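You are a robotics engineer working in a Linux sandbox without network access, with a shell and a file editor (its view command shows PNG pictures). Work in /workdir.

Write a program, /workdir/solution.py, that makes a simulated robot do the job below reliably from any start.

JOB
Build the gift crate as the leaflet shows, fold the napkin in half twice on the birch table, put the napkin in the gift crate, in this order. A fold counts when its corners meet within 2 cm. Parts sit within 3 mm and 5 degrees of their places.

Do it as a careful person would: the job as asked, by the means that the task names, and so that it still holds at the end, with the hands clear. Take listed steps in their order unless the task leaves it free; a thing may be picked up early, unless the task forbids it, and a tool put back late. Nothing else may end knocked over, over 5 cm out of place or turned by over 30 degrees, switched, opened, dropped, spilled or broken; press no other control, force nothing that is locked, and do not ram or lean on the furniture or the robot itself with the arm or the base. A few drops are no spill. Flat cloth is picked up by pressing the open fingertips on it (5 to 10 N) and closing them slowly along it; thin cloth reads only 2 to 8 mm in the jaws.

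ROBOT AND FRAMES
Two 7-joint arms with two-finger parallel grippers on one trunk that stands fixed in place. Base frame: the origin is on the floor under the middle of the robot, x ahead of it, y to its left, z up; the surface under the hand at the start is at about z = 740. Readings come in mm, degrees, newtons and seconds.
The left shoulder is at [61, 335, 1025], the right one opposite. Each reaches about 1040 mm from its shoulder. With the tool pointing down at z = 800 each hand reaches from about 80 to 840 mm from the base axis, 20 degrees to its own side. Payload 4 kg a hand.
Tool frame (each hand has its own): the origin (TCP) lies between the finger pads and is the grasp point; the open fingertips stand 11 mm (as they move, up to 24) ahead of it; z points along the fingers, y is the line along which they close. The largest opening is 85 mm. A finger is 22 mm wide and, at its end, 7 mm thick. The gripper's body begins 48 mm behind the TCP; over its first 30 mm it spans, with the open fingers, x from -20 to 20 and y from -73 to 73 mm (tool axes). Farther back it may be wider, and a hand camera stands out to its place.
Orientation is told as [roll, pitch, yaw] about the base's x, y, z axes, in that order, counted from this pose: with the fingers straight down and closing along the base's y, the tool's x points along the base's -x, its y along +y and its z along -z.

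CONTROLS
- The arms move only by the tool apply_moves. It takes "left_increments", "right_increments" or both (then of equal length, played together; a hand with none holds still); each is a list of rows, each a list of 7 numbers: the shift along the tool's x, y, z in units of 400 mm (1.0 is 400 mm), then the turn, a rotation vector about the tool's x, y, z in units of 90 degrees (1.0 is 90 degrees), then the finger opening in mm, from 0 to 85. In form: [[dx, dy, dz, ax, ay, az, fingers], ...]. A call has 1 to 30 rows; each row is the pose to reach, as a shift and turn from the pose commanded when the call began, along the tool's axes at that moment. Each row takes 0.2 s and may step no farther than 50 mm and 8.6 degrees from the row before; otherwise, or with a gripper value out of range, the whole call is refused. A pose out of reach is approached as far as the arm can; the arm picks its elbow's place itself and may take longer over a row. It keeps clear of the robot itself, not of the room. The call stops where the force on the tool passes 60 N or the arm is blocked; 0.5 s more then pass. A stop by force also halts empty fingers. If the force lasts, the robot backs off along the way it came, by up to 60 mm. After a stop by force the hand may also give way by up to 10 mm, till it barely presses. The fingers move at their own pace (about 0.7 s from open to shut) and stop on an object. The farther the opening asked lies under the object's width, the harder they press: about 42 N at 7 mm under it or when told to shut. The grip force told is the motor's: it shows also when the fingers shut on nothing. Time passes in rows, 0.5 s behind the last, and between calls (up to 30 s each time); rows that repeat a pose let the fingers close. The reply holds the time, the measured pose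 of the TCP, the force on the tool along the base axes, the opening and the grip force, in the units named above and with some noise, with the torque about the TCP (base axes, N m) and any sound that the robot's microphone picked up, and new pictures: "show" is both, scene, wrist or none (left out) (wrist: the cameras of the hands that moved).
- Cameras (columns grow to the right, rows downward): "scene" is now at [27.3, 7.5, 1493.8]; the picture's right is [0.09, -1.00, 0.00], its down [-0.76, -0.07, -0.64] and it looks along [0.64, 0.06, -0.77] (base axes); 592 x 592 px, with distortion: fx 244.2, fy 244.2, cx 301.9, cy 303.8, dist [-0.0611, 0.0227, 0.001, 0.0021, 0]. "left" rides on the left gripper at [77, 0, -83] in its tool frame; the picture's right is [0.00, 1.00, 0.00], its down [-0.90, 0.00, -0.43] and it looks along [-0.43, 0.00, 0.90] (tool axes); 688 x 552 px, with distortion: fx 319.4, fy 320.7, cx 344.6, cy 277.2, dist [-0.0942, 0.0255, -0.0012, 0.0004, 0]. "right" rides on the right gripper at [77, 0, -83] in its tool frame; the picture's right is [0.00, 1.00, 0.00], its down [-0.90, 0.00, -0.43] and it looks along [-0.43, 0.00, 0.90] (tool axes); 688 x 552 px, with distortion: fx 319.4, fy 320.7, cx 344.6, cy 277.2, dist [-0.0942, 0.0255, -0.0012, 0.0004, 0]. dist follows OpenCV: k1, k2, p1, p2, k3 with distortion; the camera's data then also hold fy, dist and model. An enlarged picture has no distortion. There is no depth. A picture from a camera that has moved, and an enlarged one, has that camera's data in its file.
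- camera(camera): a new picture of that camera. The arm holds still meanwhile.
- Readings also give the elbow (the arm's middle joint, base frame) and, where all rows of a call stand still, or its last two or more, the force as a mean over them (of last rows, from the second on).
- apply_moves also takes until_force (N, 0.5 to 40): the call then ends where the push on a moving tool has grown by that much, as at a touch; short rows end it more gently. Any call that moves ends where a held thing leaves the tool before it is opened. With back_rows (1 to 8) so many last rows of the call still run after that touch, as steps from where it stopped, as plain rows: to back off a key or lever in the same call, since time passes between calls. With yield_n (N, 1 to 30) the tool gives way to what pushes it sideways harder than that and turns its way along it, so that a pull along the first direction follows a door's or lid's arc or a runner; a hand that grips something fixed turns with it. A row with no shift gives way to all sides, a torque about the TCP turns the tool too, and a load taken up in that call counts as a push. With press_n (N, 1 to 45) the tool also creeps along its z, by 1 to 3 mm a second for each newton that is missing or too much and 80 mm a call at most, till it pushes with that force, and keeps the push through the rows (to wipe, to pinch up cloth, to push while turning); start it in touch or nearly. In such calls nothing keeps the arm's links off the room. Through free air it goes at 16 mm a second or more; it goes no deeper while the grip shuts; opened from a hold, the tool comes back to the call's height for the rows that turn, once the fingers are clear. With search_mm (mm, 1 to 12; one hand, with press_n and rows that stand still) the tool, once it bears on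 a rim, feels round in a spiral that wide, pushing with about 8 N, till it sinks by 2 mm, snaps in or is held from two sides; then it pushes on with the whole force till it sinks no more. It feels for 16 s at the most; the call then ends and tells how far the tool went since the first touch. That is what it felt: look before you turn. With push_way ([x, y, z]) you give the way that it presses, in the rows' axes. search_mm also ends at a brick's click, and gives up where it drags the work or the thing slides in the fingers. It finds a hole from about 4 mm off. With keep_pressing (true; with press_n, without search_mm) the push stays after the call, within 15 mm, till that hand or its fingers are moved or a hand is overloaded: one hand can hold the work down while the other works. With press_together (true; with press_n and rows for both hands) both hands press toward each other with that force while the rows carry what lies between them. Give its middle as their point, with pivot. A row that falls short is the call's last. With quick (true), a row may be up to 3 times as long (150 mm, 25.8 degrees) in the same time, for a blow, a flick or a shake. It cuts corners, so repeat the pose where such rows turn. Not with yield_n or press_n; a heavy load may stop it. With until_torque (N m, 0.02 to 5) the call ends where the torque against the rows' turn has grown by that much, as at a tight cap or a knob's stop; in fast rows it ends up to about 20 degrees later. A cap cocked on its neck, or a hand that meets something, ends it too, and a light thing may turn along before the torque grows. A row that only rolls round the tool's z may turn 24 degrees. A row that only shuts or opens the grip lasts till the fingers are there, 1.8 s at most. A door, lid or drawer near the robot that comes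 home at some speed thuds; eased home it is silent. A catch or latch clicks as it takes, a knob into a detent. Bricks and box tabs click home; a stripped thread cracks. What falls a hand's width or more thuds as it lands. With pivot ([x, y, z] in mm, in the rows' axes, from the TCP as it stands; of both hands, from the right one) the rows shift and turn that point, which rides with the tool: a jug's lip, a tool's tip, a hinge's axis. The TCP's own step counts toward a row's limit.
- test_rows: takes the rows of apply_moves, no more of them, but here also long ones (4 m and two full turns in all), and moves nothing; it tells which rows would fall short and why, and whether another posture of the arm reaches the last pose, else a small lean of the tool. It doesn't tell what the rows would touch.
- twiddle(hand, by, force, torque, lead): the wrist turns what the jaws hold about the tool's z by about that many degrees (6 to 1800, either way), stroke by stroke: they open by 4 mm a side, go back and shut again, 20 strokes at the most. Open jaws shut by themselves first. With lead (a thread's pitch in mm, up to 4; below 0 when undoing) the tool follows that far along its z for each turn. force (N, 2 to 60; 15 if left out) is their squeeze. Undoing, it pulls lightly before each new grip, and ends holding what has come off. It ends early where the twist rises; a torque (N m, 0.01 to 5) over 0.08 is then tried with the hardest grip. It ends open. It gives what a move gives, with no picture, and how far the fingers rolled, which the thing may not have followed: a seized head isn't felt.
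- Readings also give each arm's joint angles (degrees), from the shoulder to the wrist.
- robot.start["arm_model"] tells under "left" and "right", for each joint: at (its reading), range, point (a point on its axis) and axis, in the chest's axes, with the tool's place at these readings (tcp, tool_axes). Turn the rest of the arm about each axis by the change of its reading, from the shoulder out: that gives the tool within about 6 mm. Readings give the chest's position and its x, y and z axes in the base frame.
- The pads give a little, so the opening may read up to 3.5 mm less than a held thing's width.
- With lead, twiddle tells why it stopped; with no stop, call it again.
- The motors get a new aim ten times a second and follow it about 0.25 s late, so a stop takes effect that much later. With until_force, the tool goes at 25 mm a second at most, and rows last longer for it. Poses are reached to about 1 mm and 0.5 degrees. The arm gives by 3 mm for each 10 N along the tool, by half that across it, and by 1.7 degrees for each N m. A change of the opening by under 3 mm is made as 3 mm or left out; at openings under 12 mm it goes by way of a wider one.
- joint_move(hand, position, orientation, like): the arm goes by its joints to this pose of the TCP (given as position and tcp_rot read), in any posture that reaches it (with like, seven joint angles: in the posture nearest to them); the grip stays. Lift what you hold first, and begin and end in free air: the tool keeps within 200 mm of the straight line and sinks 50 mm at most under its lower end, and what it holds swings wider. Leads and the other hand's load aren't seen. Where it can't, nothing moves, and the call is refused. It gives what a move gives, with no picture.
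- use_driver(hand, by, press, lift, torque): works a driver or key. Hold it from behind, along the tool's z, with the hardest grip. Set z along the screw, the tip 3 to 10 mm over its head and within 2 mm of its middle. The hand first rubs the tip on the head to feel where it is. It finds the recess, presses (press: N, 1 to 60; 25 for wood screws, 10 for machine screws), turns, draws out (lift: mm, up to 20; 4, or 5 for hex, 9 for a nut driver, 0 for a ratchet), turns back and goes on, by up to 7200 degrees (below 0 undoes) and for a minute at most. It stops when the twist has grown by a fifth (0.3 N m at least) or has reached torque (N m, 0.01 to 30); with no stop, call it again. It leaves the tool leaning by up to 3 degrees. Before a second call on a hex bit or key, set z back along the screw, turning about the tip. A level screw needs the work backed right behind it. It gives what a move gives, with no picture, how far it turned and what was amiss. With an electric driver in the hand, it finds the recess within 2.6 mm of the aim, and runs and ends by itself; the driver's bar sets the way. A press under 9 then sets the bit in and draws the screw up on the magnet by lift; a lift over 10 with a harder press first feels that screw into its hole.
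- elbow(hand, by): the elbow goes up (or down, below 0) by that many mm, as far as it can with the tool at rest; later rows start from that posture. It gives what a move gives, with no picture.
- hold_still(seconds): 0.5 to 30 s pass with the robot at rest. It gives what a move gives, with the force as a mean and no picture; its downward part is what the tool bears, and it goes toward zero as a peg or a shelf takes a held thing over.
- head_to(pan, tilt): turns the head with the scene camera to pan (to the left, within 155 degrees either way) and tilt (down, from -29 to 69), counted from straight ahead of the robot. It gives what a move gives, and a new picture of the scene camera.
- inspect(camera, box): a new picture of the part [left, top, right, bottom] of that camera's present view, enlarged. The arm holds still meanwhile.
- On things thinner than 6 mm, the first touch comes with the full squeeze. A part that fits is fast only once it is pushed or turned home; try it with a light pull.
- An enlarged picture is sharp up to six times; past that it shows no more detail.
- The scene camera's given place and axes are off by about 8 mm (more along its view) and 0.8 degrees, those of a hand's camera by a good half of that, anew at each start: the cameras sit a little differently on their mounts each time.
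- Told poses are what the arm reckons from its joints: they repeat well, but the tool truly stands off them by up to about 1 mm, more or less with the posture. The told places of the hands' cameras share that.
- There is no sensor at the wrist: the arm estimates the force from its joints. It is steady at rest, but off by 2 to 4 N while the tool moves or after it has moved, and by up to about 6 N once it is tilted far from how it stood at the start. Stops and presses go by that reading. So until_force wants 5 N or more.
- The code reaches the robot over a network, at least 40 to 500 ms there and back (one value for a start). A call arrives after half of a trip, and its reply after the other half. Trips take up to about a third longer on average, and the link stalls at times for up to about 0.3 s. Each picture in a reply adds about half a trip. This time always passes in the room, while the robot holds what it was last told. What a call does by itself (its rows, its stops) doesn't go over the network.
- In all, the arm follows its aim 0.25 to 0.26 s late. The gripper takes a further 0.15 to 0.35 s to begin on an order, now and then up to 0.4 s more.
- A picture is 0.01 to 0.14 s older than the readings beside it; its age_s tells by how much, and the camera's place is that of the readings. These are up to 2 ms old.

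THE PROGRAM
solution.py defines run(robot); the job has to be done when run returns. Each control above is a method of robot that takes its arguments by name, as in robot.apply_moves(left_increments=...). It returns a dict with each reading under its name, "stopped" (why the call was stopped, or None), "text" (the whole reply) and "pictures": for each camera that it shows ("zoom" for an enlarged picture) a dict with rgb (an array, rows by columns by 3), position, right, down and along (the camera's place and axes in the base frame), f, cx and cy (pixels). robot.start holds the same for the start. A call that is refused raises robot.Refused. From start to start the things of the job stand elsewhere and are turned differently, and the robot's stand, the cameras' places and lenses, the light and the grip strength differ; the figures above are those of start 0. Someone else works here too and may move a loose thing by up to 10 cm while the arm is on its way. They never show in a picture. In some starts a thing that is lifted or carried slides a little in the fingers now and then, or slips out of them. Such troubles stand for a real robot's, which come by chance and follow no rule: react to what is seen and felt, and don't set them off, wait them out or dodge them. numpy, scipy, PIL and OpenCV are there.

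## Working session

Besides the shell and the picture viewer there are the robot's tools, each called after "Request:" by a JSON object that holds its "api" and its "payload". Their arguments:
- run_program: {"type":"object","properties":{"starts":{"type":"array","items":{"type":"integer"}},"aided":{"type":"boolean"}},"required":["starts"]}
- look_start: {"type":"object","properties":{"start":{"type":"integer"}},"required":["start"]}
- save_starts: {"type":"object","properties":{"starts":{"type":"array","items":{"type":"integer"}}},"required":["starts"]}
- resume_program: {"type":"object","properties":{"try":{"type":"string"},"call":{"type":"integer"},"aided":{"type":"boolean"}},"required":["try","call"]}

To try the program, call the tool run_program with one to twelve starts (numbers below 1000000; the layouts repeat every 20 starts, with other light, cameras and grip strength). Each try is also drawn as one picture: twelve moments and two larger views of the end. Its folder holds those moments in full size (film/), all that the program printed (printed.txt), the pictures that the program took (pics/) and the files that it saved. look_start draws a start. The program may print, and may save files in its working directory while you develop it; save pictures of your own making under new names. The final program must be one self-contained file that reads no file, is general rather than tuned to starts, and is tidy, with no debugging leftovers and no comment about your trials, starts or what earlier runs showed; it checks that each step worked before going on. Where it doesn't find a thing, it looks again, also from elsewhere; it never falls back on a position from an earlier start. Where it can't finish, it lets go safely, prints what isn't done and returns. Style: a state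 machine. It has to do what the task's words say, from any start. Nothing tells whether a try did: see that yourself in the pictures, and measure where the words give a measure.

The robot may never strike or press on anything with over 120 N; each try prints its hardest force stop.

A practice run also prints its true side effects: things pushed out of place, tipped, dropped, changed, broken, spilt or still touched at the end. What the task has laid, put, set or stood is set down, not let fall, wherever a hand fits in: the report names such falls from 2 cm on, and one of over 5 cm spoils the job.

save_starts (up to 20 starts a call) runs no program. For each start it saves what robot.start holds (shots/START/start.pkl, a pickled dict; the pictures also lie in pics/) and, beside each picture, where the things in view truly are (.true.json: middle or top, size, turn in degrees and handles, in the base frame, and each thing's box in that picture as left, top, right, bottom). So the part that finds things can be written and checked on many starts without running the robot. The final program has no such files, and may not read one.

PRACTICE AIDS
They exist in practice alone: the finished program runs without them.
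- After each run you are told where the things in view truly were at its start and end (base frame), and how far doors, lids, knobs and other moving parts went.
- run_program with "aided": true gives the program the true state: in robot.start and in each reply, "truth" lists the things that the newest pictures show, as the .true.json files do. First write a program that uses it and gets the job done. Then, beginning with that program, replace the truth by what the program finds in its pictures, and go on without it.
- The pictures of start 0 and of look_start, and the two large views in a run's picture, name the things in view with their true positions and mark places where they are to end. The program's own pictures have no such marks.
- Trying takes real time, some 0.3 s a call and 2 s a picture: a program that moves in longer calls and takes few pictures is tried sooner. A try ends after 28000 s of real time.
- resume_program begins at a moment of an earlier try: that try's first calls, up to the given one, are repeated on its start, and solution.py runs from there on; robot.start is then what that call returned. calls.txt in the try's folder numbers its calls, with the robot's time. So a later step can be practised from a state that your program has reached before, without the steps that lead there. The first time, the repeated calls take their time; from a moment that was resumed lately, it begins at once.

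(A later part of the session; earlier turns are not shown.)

```bash
cd /workdir; cat src/f_build.py
```

```text
# ---------------------------------------------------------------- building the crate

SLAT_OPENING = 26.0     # the open fingers fit between two slats in a row
GRIP_DEPTH = 7.5        # how far the fingertips reach down a slat's sides
GRIP_OFFSET = 18.0      # from the slat's middle toward the camera, which then sees a hole
CARRY_HEIGHT = 112.0    # of the TCP over the table: a held slat passes over the pegs

# Where the right hand looks for things from, as (x, y, height over the table); the first two mostly show all.
STATIONS = [(450, -380, 320), (430, -100, 320), (380, -560, 320), (620, -430, 330), (330, -200, 320), (420, 120, 320)]


def planned_hold(colour, offset, lean):
    """A slat in the tool's frame, gripped off its middle and with the hand leaning along it."""
    along, down = turn([0, 1, 0], lean)[:, [0, 2]].T
    middle = fingertip_reach(SLAT_WIDTH) * UP + down * (11 * abs(along[2]) - GRIP_DEPTH) - along * offset
    return Slat(colour, [middle + along * HOLE_SPAN / 2 * end for end in (-1, 1)])


def pose_for(slat, hold):
    """The tool's pose at which a slat held that way lies at the given place."""
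    axes = slat.axes() @ hold.axes(-UP).T
    return slat.middle - axes @ hold.middle, axes


def raised(pose, by):
    return pose[0] + UP * by, pose[1]


class Builder:
    """The states that build the crate with the right hand. Each returns the state that follows."""

    def __init__(self, work, then):
        self.work, self.hand, self.then = work, work.right, then
        self.step = 0           # slats in place
        self.loose = []         # slats seen lying about
        self.vacated = []       # level places from which slats were taken
        self.blocked = []       # points beside which the fingers did not get down
        self.slat = self.hold = self.grasp = self.place = None
        self.misses = 0

    @property
    def colour(self):
        return LEAFLET[self.step][0]

    def built(self):
        return [self.work.crate.place_of(step) for step in range(self.step)]

    def travel(self, pose, opening=None):
        balls = HAND_BALLS
        if self.hold:
            balls = np.vstack([balls, np.column_stack([np.linspace(*self.hold.holes, 7), np.full(7, 16.0)])])
        self.work.travel(self.hand, pose, self.work.table_z + CARRY_HEIGHT, opening, balls)

    def look_from(self, station):
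        x, y, height = station
        self.travel((np.array([x, y, self.work.table_z + height], float), tool_axes(-90)), 85)
        return self.hand.look()

    def note_slats(self, view):
        """Adds the slats in a view to those known; of two sightings the more complete one is kept."""
        grid = Grid((150, -750), (900, 350), self.work.table_z + 15, 2.5)
        for slat in find_slats(view, grid, self.built()):
            twins = [k for k in self.loose if k.colour == slat.colour and abs(k.along @ slat.along) > 0.98
                     and k.gap_to(slat.middle) < 10]
            if not twins or dist(*slat.holes) > dist(*twins[0].holes) + 8:
                self.loose = [k for k in self.loose if k not in twins] + [slat]

    def get_to_know(self):
        """Finds the slats, sets the hand's camera right by their holes, and finds the leaflet."""
        work, views = self.work, []
        self.loose = []
        for station in STATIONS:
            views.append(self.look_from(station))
            self.note_slats(views[-1])
            if len(views) >= 2 and len(self.loose) >= 6:
                stand, fit = find_stand(views, work.table_z)
                if fit > 0.5:
                    break
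        else:
            raise Trouble("the slats or the leaflet were not found")
        work.stand, self.hand.cast = stand, colour_cast(views[1], stand)
        middle = np.median([slat.middle for slat in self.loose], 0)
        for yaw, lean, shift in ((-90, 20, (20, 40, 125)), (-130, -22, (30, 0, 175)), (-180, 0, (0, 0, 145)),
                                 (-20, 0, (0, 0, 165)), (-90, 0, (20, 20, 145))):
            self.travel((middle + shift, tool_axes(yaw, lean)))
            views.append(self.hand.look())
        mount, holes = calibrate(views[-5:], self.loose)
        dbg('mount', mount, len(holes), np.median(holes[:, 2]), 'stand', work.stand.corner, fit, self.hand.cast)
        if len(holes) < 8:
            return self.get_to_know
        self.hand.mount = mount
        work.table_z = float(np.median(holes[:, 2])) - SLAT_HEIGHT - BOARD_HEIGHT
        self.loose = []
        for view in views[:-5]:
            view.set_mount(mount)
            view.cast = self.hand.cast
            self.note_slats(view)
        work.stand, _ = find_stand(views[:-5], work.table_z)
        work.locate_crate(self.hand, 0, views[1:2])
        return self.choose_slat

    def survey(self):
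        """Looks for the loose slats anew."""
        self.hold, self.loose, self.blocked = None, [], []
        self.work.locate_crate(self.hand, self.step)
        for station in STATIONS:
            self.note_slats(self.look_from(station))
            if len(self.loose) >= len(LEAFLET) - self.step and any(k.colour == self.colour for k in self.loose):
                break
        if not any(slat.colour == self.colour for slat in self.loose):
            raise Trouble(f"no loose {self.colour} slat was found")
        return self.choose_slat

    def best_grasp(self, slat, room=None):
        """The cheapest way to take a slat, as (cost, slat with its second hole on the camera's side, hold).

        room tells how much free room lies round points at the slat's level.
        """
        best = (np.inf, None, None)
        for way, offset, lean in itertools.product((slat, slat.reversed()),
                                                   (GRIP_OFFSET, 32, 0, -35, 60, -70, 85, -90, 110, -110),
                                                   (0, 12, -12, 20, -20, 28, -28, -36)):
            hold = planned_hold(slat.colour, offset, lean)
            position, axes = pose_for(way, hold)
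            cost = abs(offset - GRIP_OFFSET) / 40 + abs(lean) / 10 + 4 * (not self.fit_to_place(hold))
            cost += abs(self.hand.wrist_yaw(axes) + 110) / 200
            cost += sum(8 * max(0.0, 1 - dist(way.points(offset)[:2], spot[:2]) / 130) for spot in self.blocked)
            tried = any(dist(way.points(offset)[:2], spot[:2]) < 25 for spot in self.blocked)
            if tried or cost >= best[0] or not self.hand.reaches(position, axes):
                continue
            cost += max(0.0, 14 - self.work.stand.gap_to_hand(position, axes)) * 1.5
            if self.work.crate.covers(position + axes @ [77, 0, -83], 35) and lean > 12:
                cost += 6
            if room:
                fingers = way.points(offset + np.array([-11, 0, 11])[:, None], [-20, -13, 13, 20])
                cost += max(0.0, 3 - room(fingers).min()) * 3
            if cost < best[0]:
                best = (cost, way, hold)
        return best

    @staticmethod
    def fit_to_place(hold):
        """Whether a slat held this way can be measured and threaded onto the pegs."""
        return 5 < -hold.middle[0] < 55 and abs(hold.along[2]) < 0.16 and hold.middle[2] < 26

    def choose_slat(self):
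        """Chooses the easiest slat of the colour that the leaflet asks for next."""
        fitting = [slat for slat in self.loose if slat.colour == self.colour]
        if not fitting:
            return self.survey
        middle = np.median([slat.middle for slat in self.loose], 0)
        plans = [(self.best_grasp(slat), slat) for slat in fitting]
        (cost, way, _), chosen = min(plans, key=lambda plan: plan[0][0] + dist(plan[1].middle, middle) / 200)
        if way is None:
            raise Trouble("a slat lies out of reach")
        self.loose.remove(chosen)
        self.slat = way
        return self.inspect_slat

    def look_at_slat(self, aside, height):
        """A picture from above the slat, as low as the arm and the leaflet allow, and the slat in it."""
        axes = tool_axes(yaw_of(self.slat.along) + 180)
        shifts = [aside, -aside, aside / 2, -aside / 2, 0.0]
        for z, shift in itertools.product(self.slat.middle[2] + height + np.arange(0, 200, 20), shifts):
            position = at_height(self.slat.points(0.0, shift * np.sign(self.slat.axes()[0, 1] + 1e-6)), z)
            if self.hand.reaches(position, axes) and self.work.stand.gap_to_hand(position, axes) > 18:
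                break
        self.travel((position, axes), 80)
        view = self.hand.look()
        grid = Grid(self.slat.middle - 190, self.slat.middle + 190, self.slat.middle[2], 1.5)
        near = [slat for slat in find_slats(view, grid, self.built(), [self.colour])
                if self.slat.gap_to(slat.holes).mean() < 20]
        seen = min(near, key=lambda slat: self.slat.gap_to(slat.holes).mean(), default=None)
        if seen and dist(seen.middle, self.slat.middle) > 10:
            self.slat, self.blocked = seen if seen.along @ self.slat.along > 0 else seen.reversed(), []
        return view, seen

    def inspect_slat(self):
        """Measures the chosen slat from two sides and plans the grasp."""
        tries = self.work.visits["inspect_slat"]
        sightings = [self.look_at_slat(55 * (-1) ** tries, 145), self.look_at_slat(0, 100 + 10 * tries)]
        slat = all(rough for _, rough in sightings) and measure_slat(sightings)
        if not slat:
            dbg('not measured', [r and r.holes for _, r in sightings])
            return self.survey
        view = sightings[1][0]
        grid = Grid(slat.middle - 150, slat.middle + 150, slat.middle[2], 1.0)
        taken = np.maximum(paint(view, grid.points, "purple"), paint(view, grid.points, "orange")) > 0.5
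        taken = ndimage.binary_opening(taken & (slat.gap_to(grid.points) > 2.5), iterations=2)
        taken[0, 0] = True
        room = ndimage.distance_transform_edt(~taken)
        cost, self.slat, self.grasp = self.best_grasp(slat, lambda points: grid.read(room, points))
        if self.slat is None:
            raise Trouble("a slat lies out of reach")
        dbg('slat', self.colour, self.slat.holes.ravel(), 'cost', cost, 'hold', self.grasp.middle, self.grasp.along)
        return self.take_slat

    def take_slat(self):
        hand, pose = self.hand, pose_for(self.slat, self.grasp)
        self.travel(raised(pose, 45), SLAT_OPENING)
        hand.go(raised(pose, 16), step=20)
        hand.settle(*raised(pose, 16))
        hand.feel(*pose)
        dbg('down', pose[0], st(hand))
        if hand.position[2] > pose[0][2] + 3.5:
            self.blocked.append(hand.position + hand.axes[:, 2] * fingertip_reach(SLAT_OPENING))
            hand.go(raised(pose, 45))
            return self.inspect_slat
        hand.grip(0)
        dbg('grip', st(hand))
        if not 7 < hand.width < SLAT_WIDTH + 2.5:
            hand.grip(SLAT_OPENING)
            hand.go(raised(pose, 45))
            return self.survey
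        if abs(self.slat.along[2]) < 0.01 and not self.work.crate.covers(self.slat.holes).any():
            self.vacated.append(self.slat)
        self.hold, self.blocked = self.grasp, []
        hand.go(raised(pose, 25), step=12)
        return self.aim_slat if self.fit_to_place(self.hold) else self.regrip_slat

    def check_hold(self, view):
        """Measures how the slat lies in the fingers. Tells whether it is fit to be threaded."""
        if self.hand.width < 7:
            raise Interrupted("the slat has left the fingers")
        self.hold, whole = see_held_slat(view, self.hand.pose, self.hold) or (self.hold, False)
        dbg('held', self.hold.middle, self.hold.along * 100, whole)
        return whole and self.fit_to_place(self.hold)

    def regrip_slat(self):
        """Sets the slat down where another has lain, to take it again in the usual way."""
        hand = self.hand
        if abs(self.hold.along[2]) < 0.16:
            self.check_hold(hand.look())
        spots = [way for spot in self.vacated for way in (spot, spot.reversed())
                 if all(other.gap_to(np.linspace(*spot.holes, 20)).min() > 14 for other in self.loose)
                 and hand.reaches(*pose_for(way, self.hold))
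                 and self.work.stand.gap_to_hand(*pose_for(way, self.hold)) > 14]
        if not spots:
            raise Trouble("there is no place to set a slat down")
        spot = min(spots, key=lambda way: self.best_grasp(way)[0] + dist(pose_for(way, self.hold)[1], hand.axes) / 5)
        pose = pose_for(spot, self.hold)
        self.travel(raised(pose, 45))
        hand.go(raised(pose, 14), step=20)
        hand.feel(*raised(pose, -4))
        dbg('set down', pose[0], st(hand))
        hand.grip(SLAT_OPENING)
        self.hold = None
        hand.go(raised(pose, 45), step=20)
        self.vacated = [other for other in self.vacated if dist(other.middle, spot.middle) > 1]
        self.slat = self.best_grasp(spot)[1]
        return self.inspect_slat

    def aim_slat(self):
        """Measures the slat and the pegs in one picture, from over the crate's middle."""
        work, hand = self.work, self.hand
        side = work.crate.place_of(self.step)
        way = min((side, side.reversed()), key=lambda way: abs(hand.wrist_yaw(pose_for(way, self.hold)[1]) + 135))
        over_middle = Slat(self.colour, way.holes - way.middle + at_height(work.crate.middle, work.table_z + 98))
        position, axes = pose_for(over_middle, planned_hold(self.colour, 0, 0))
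        self.travel((position + axes[:, 0] * GRIP_OFFSET, axes))
        view = hand.look()
        if not self.check_hold(view):
            return self.regrip_slat
        near = [k for k, peg in enumerate(work.crate.pegs()) if (peg - work.crate.middle) @ way.along > 0]
        if not work.measure_crate(hand, view, work.crate, self.step, 4, near):
            work.locate_crate(hand, self.step)
            if dist(work.crate.place_of(self.step).holes, side.holes) > 6:
                return self.aim_slat
        self.place = work.crate.place_of(self.step)
        if self.place.along @ way.along < 0:
            self.place = self.place.reversed()
        return self.thread_slat

    def thread_slat(self):
        """Lowers the slat until the pegs' tips stand in its holes, and checks that they do."""
        hand, crate = self.hand, self.work.crate
        position, axes = pose_for(self.place, self.hold)
        if self.misses > 1:
            position = position + heading(110 * self.misses) * 1.5
        on_tips = crate.middle[2] + PEG_HEIGHT + SLAT_HEIGHT - self.place.middle[2]
        above = raised((position, axes), on_tips + 6)
        hand.go((at_height(position, max(hand.position[2], above[0][2])), axes), above, step=25)
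        hand.settle(*above)
        dbg('hover', hand.position - above[0], np.degrees(Rotation.from_matrix(axes @ hand.axes.T).as_rotvec()))
        before = self.hold
        hand.feel(*raised((position, axes), on_tips - 11))
        dbg('thread', hand.position - position, on_tips, st(hand))
        view = hand.look()
        fit_to_go_on = self.check_hold(view)
        height = hand.position[2] - position[2]
        peg = at_height(self.place.holes[1], crate.middle[2])
        in_hole = peg_in_hole(view, peg, self.place.middle[2] + height)
        dbg('in hole', in_hole)
        if fit_to_go_on and height < on_tips - 6 and abs(self.hold.along[2] - before.along[2]) < 0.045 and in_hole > 0.1:
            return self.seat_slat
        self.misses += 1
        hand.go(raised((position, axes), on_tips + 25), step=10)
        return self.aim_slat

    def seat_slat(self):
        """Lowers the slat along the pegs until it rests, and lets go."""
        hand = self.hand
        seat = at_height(hand.position, pose_for(self.place, self.hold)[0][2])
        for _ in range(3):
            hand.feel(seat - UP * 2, hand.axes, 7, 3.5)
            dbg('seat', hand.position - seat, st(hand))
            if hand.position[2] < seat[2] + 2.5:
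                break
        hand.grip(SLAT_OPENING)
        self.hold = None
        hand.go(raised(hand.pose, 20), step=10)
        return self.check_slat

    def check_slat(self):
        """Looks at the crate from above: every slat so far has to sit in its place."""
        work = self.work
        view = work.locate_crate(self.hand, self.step + 1)
        if not slat_sits(view, work.crate.place_of(self.step)):
            dbg('does not sit')
            return self.survey
        self.step, self.misses = self.step + 1, 0
        work.note_progress(f"{self.step} of {len(LEAFLET)} slats are in place")
        return self.choose_slat if self.step < len(LEAFLET) else self.then

    def recover(self):
        """After a stopped move: carries on with the slat if it is still held, else looks round."""
        self.hand.rise(self.hand.position[2] + 30)
        if self.hold and self.hand.width > 7:
            return self.aim_slat if self.fit_to_place(self.hold) else self.regrip_slat
        return self.survey if self.work.crate else self.get_to_know
```

```bash
cd /workdir; for r in 084_start107 093_start171 097_start170 084_start105 084_start102 084_start109 084_start114 093_start165; do echo "## $r"; sed -n '/^edges\|^tray/,$p' runs/$r/log.txt | grep -E "^(edges|tray|snatch|survey|pinch|carried|INTERR|int|TROUBLE|plough|dragged)" | sed 's/array//g; s/  */ /g; s/\.0\b//g; s/, /,/g; s/\. *\([], ]\)/\1/g; s/[()]//g; s/,74[0-4]\]/]/g; s/\],\[/|/g; s/ d03=[0-9]* d12=[0-9]*//' | cut -c1-150 | tail -9; done
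```

```text
## 084_start107
survey 77771 54 8,8 [370 268 743] 2 290 280 T[[201,412|222,92|532,174|519,410]] all=435
dragged [[533,401|534,120]]
survey 85421 64 8,8 [402 255 743] 1 294 296 T[[225,407|236,97|554,109|539,424]] all=446
pinch at [[398.8,393.3|396.7,122.4]]
pinch [2.1,5.7] T[[244,415|251,94|540,105|526,424]] all=430
INTERRUPTED stopped in row 5 right hand: the held thing left the tool; the commanded pose is now the measured one t=548.4 right p=[396.8 115.4 805.2] 
int ['stopped in row 5 right hand: the held thing left the tool; the commanded pose is now the measured one']
int ['stopped in row 5 right hand: the held thing left the tool; the commanded pose is now the measured one']
TROUBLE stopped
## 093_start171
carried [517 230 746 90 289] [1.6,2] 
survey 45735 32 4,8 [454 228 743] -2 157 305 T[[378,394|370,77|376,75|375,388]] all=319
plough [10.4,12] [[513.4,82.6,742.2|390.3,90.3,742.4]] T[[380,392|372,86|377,85|378,386]] all=307
carried [453 370 760 -2 123] [1.6,0] 
int the napkin has left the fingers
int t=261.7 left p=[515.3 367.6 784.1] rot=[-2.8,-3.8,-179.9] F=[-1.4,-0.3,-0.2] w=1.6 q=[3,42,9,100,-4,42,7] stop=None [341.3,321.1,1336.9]
int t=261.7 right p=[387 367.9 784.6] rot=[10.7,-9.5,-1.3] F=[0.4,1.4,0.2] w=0 q=[59,73,-32,34,39,65,100] stop=None [271.9,11.1,1150]
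int []
int []
## 097_start170
carried [190 230 925 90 288] [2.1,2.1] T[[198,397,786|193,81,778|202,76,783|201,388,782]] all=321
carried [467 230 746 90 288] [2.1,2.1] 
survey 45036 32 4,8 [406 228 743] -2 155 303 T[[328,398|321,80|328,75|325,388]] all=323
plough [2.1,1.1] [[462.1,234.7,742.7|349.6,237.9,741.3]] T[[336,398|334,85|337,79|334,389]] all=319 -6 None
int stopped in row 3 right hand: the held thing left the tool; the commanded pose is now the measured one
int t=273.1 left p=[462.4 237.6 789.8] rot=[4.1,8.3,88.7] F=[1,0,-0.4] w=2.1 q=[1,38,-7,109,-7,37,90] stop=stopped in row 3 right hand: the held thing
int t=273.1 right p=[348.1 236.1 789.8] rot=[4.6,-0.1,-91.2] F=[-0.2,0.4,0.5] w=1.5 q=[55,59,-23,62,27,62,8] stop=stopped in row 3 right hand: the hel
int ['stopped in row 3 right hand: the held thing left the tool; the commanded pose is now the measured one']
int ['stopped in row 3 right hand: the held thing left the tool; the commanded pose is now the measured one']
## 084_start105
dragged [[486,452|486,169]]
survey 91557 64 8,8 [352 314 742] -1 302 310 T[[194,475|191,170|504,153|508,471]] all=447
pinch at [[345.1,458.3|341.4,176.1]]
pinch [2.9,2.4] T[[209,480|227,164|489,152|496,474]] all=431
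carried [344 319 926 89 290] [1.6,1.9] T[[339,471,790|306,171,820|348,155,780|368,474,789]] all=320
carried [179 230 925 90 290] [1.6,1.9] T[[181,380,792|144,81,824|188,65,784|206,384,790]] all=320
carried [456 230 746 90 290] [1.2,2.4] 
survey 46258 18 3,7 [387 222 743] 3 157 313 T[[318,382|335,77|320,67|336,387]] all=320
TROUBLE the half is untidy
## 084_start102
edges 204 686.1715298864344 335.4927845366302
tray [661.72 439.45 754.77] -9 0.4839970997401646 cloth [ 4.85 -6.09 6] 1.8451136416261873 22683
snatch 2.3
survey 46787 2 1,2 [365 353 741] 18 269 196 T[[245,415|239,232|531,328|449,488]] all=331
TROUBLE the corners lie too close together
## 084_start109
edges 253 545.187896601082 260.187896601082
tray [678.4 360.31 755.67] -16.5 0.6011101603507996 cloth [ 1.4 -9.34 6] 0.6369343921235693 25097
snatch 2.4
survey 49207 0 0,2 [421 283 742] 26 283 205 T[[300,367|294,151|581,261,751|452,441]] all=330
dragged [[275,402|277,120]]
survey 1 0 0,0 [ 223 -179 742] 0 120 120 T[[275,149,1|303,137,1|280,429,3|275,423,1]] all=293
TROUBLE the corners lie too close together
## 084_start114
edges 294 557.6015335437769 272.6015335437769
tray [766.37 273.29 756.29] 15 0.5933613056228275 cloth [ -1.41 -10.02 6] 2.263706319443333 26688
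snatch 2.5
survey 42472 0 0,3 [448 253 742] 7 239 189 T[[423,361|342,169|604,166|550,354]] all=278
TROUBLE the corners lie too close together
## 093_start165
survey 54144 0 0,2 [393 295 742] 3 294 213 T[[400,329|217,204|527,206|498,448]] all=372
dragged [[224,449|225,166]]
survey 56188 30 7,6 [296 304 742] 33 232 266 T[[282,374|191,130,727|463,280|259,503]] all=379
TROUBLE the corners lie too close together
int no half
int t=125.2 left p=[ 381.9 306.2 1070.3] rot=[0.3,0.1,89.9] F=[0.3,-1,-0.3] w=85.3 q=[11,2,8,100,0,78,87] stop=None [77,332.3,1445]
int t=119.7 right p=[ 399.4 -169.2 1019.9] rot=[-0.1,-0.1,-90.1] F=[0.7,1.5,-2] w=60.5 q=[1,13,-30,98,7,70,57] stop=None [153.9,-334,1434.9]
int []
int []
```

```bash
cd /workdir; cp src/g_fold.py keep/g_fold_107.py; cat dev/lib51.py | grep -A22 "^def to_half"; grep -n "HAND_BALLS" -A8 src/c_crate.py | head -40; sed -n 1,75p src/c_crate.py; cat dev/layouts.py | cut -c1-300 | head -3
```

```text
def to_half(w,f,skew=(0,0)):
    real=f.pinch
    def pinch(cloth,points,kind,*a):
        if kind is ONE_LAYER: points=[p+cloth.ahead*s for p,s in zip(points,skew)]
        return real(cloth,points,kind,*a)
    f.pinch=pinch; done=[]
    f.pinch_half=lambda: done.append(1)
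    f.get_to_know(); f.fold_lane=max(w.crate.pegs()[:,1].max()+225,230)
    drive(w,f.draw_out)
    if not done: raise Trouble('no half')
def fold2(f,robot,inset=30,near=12,height=8,over=0,peak=130):
    cloth=f.survey(f.from_edge(190,f.fold_lane,0),260,3); ahead,aside=cloth.ahead,cloth.aside; mark(robot,'half')
    C=corners(robot); dbg('HALF',tl(),(C[0]-C[3])[:2],(C[1]-C[2])[:2])
    def far_end(s): return cloth.border(cloth.border(cloth.middle+aside*s*125,ahead)-ahead*14,aside*s,8)
    R=(C[1]+C[2])/2; Lf=(C[0]+C[3])/2; dx=max(C[1,0],C[2,0])+near-R[0]
    near_r=at_height(R+ahead*dx,743); near_l=at_height(Lf+ahead*dx,743); far_r,far_l=far_end(-1),far_end(1)+aside*6
    span=dist(far_r,near_r); extra=max(0,122-span)*0.3
    plough(f,[far_r,near_r],-aside,(180,0),(4+extra,6+extra),inset=inset); c=f.carry
    yaw1=yaw_of(far_l-near_l); a=c.middle.copy(); b=near_l+heading(yaw1)*c.span/2-aside*(inset-4-over); peak+=30-inset
    def at(s,h): return at_height(a+(b-a)*s,740+h), c.yaw+(yaw1-c.yaw)*s
    c.go(at(0.04,30),at(0.25,90),at(0.5,peak),at(0.6,peak-8),at(0.8,75),at(0.93,max(35,height+10)),at(1,height)); dbg('over',tc(robot))
    for h in f.hands: h.opening=36
    command_all({h:[h.pose]*3 for h in f.hands})
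172:HAND_BALLS = np.array([[0, 0, 0, 25], [0, -43, -62, 23], [0, 43, -62, 23], [77, 0, -95, 30],
173-                       [0, 0, -120, 48], [0, 0, -200, 48], [0, 0, -290, 50]], float)
174-
175-
176-class Stand:
177-    """The leaflet, which stands like a tent: the right end of its front foot, and its turn."""
178-
179-    def __init__(self, corner, yaw):
180-        self.corner, self.axes = np.array(corner, float), turn(UP, yaw)
--
188:    def gap_to_hand(self, position, axes, balls=HAND_BALLS):
189-        return float((self.gap_to(position + balls[:, :3] @ axes.T) - balls[:, 3]).min())
190-
191-    def in_front(self, position, room=140.0):
192-        """The nearest point with that much room to the line of the front foot."""
193-        return position - self.axes[:, 0] * max(0.0, (position - self.corner) @ self.axes[:, 0] + room)
194-
195-
196-def paper(red, blue):


# ---------------------------------------------------------------- seeing the crate

BASE_SIDE, BASE_HEIGHT = 236.0, 11.0
PEG_RADIUS, PEG_HEIGHT, PEG_TIP_RADIUS, PEG_TAPER = 2.8, 49.0, 1.4, 4.0

# The leaflet's steps 2 to 6, slat by slat: colour, layer, and the side's direction from the crate's middle.
LEAFLET = [(colour, layer, side)
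           for layer, colour in enumerate(("purple", "orange", "purple", "orange", "purple"))
           for side in ((0, 180) if colour == "purple" else (90, 270))]


class Crate:
    """The crate's base: the middle of its upper face, and its turn (0 when square to the robot)."""

    def __init__(self, middle, yaw):
        self.middle, self.yaw = np.array(middle, float), float(yaw)

    def pegs(self):
        return np.array([self.middle + heading(self.yaw + 45 + 90 * k) * HOLE_SPAN / np.sqrt(2) for k in range(4)])

    def place_of(self, step):
        colour, layer, side = LEAFLET[step]
        middle = self.middle + heading(self.yaw + side) * HOLE_SPAN / 2 + UP * SLAT_HEIGHT * (layer + 1)
        return Slat(colour, [middle + heading(self.yaw + side + 90) * HOLE_SPAN / 2 * end for end in (-1, 1)])

    def covers(self, points, margin=0.0):
        offset = np.asarray(points)[..., :2] - self.middle[:2]
        return np.maximum(*(abs(offset @ heading(self.yaw + a)[:2]) for a in (0, 90))) < BASE_SIDE / 2 + margin


def slid_mean(image, offsets):
    """For each cell, the mean of the image at these offsets (in cells) from it."""
    offsets = np.round(offsets).astype(int)
    pad = int(abs(offsets).max())
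    wide = np.pad(image, pad)
    rows, columns = image.shape
    return sum(wide[pad + r:pad + r + rows, pad + c:pad + c + columns] for r, c in offsets) / len(offsets)


def find_crate(view, grid, built, about_yaw):
    """Rough pose of the crate, by its base's outline or the slats already on it, and the fit (up to 1)."""
    colours = view.colours(grid.points)
    red, blue = view.tints(grid.points)
    seen = view.shows(grid.points)
    light = colours.sum(-1) > 0.45 * np.percentile(colours.sum(-1)[seen], 80)
    wood = (seen & light & (red > -0.1) & (red < 0.27) & (blue < -0.07)).astype(np.float32)
    wood = cv2.blur(wood, (int(130 / grid.step),) * 2, borderType=cv2.BORDER_CONSTANT)
    slopes = np.array(np.gradient(colours, axis=(0, 1))) / (colours.mean(-1, keepdims=True) + 12)
    steps = range(max(0, built - 4), built)
    paints = [paint(view, grid.points + UP * SLAT_HEIGHT * (LEAFLET[s][1] + 1), LEAFLET[s][0]) for s in steps]
    shares = np.linspace(0.04, 0.96, 12)[:, None]
    best = (-1.0, None)
    for yaw in about_yaw + np.arange(-45, 45, 1.5):
        terms = []
        for step, painted in zip(steps, paints):
            holes = Crate(np.zeros(3), yaw).place_of(step).holes[:, :2]
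            terms.append(slid_mean(painted, (holes[0] + (holes[1] - holes[0]) * shares) / grid.step))
        for side in range(0, 360, 90) if built < 3 else ():
            out, along = heading(yaw + side)[:2], heading(yaw + side + 90)[:2]
            edge, clutter = (np.linalg.norm(slopes[0] * d[0] + slopes[1] * d[1], axis=-1) for d in (out, along))
            edges = seen * (edge - clutter) / (edge + clutter + 0.05)
            terms.append(slid_mean(edges, (out / 2 + along * (shares - 0.5)) * BASE_SIDE / grid.step))
        fits = (np.mean(terms, 0) * 2 + np.min(terms, 0)) / 3 * ramp(wood, 0.3, 0.7)
        if fits.max() > best[0]:
            best = (float(fits.max()), Crate(grid.point(peak(fits)), yaw))
    return best[1], best[0]


def peg_outline(view, foot, covered):
    """Points and tangents of what the camera sees of a peg above the height that slats cover."""
    toward = unit((view.position - foot) * [1, 1, 0])
    aside = np.cross(UP, toward)
    angles = np.linspace(0, 2 * np.pi, 20, endpoint=False)[:, None]
LAYOUTS={0: {'crate': ([453.0, -53.0, 751.0], -12.0), 'stand': ([628.3491589986261, -201.34494218417478, 740.0], -1.0), 'tray': ([671.4, 377.2, 756], -10.5), 'edges': (258.0, 635.0)}, 1: {'crate': ([400.0, -20.0, 751.0], 17.0), 'stand': ([572.3491589986261, -172.34494218417478, 740.0], -1.0), 'tray'
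```

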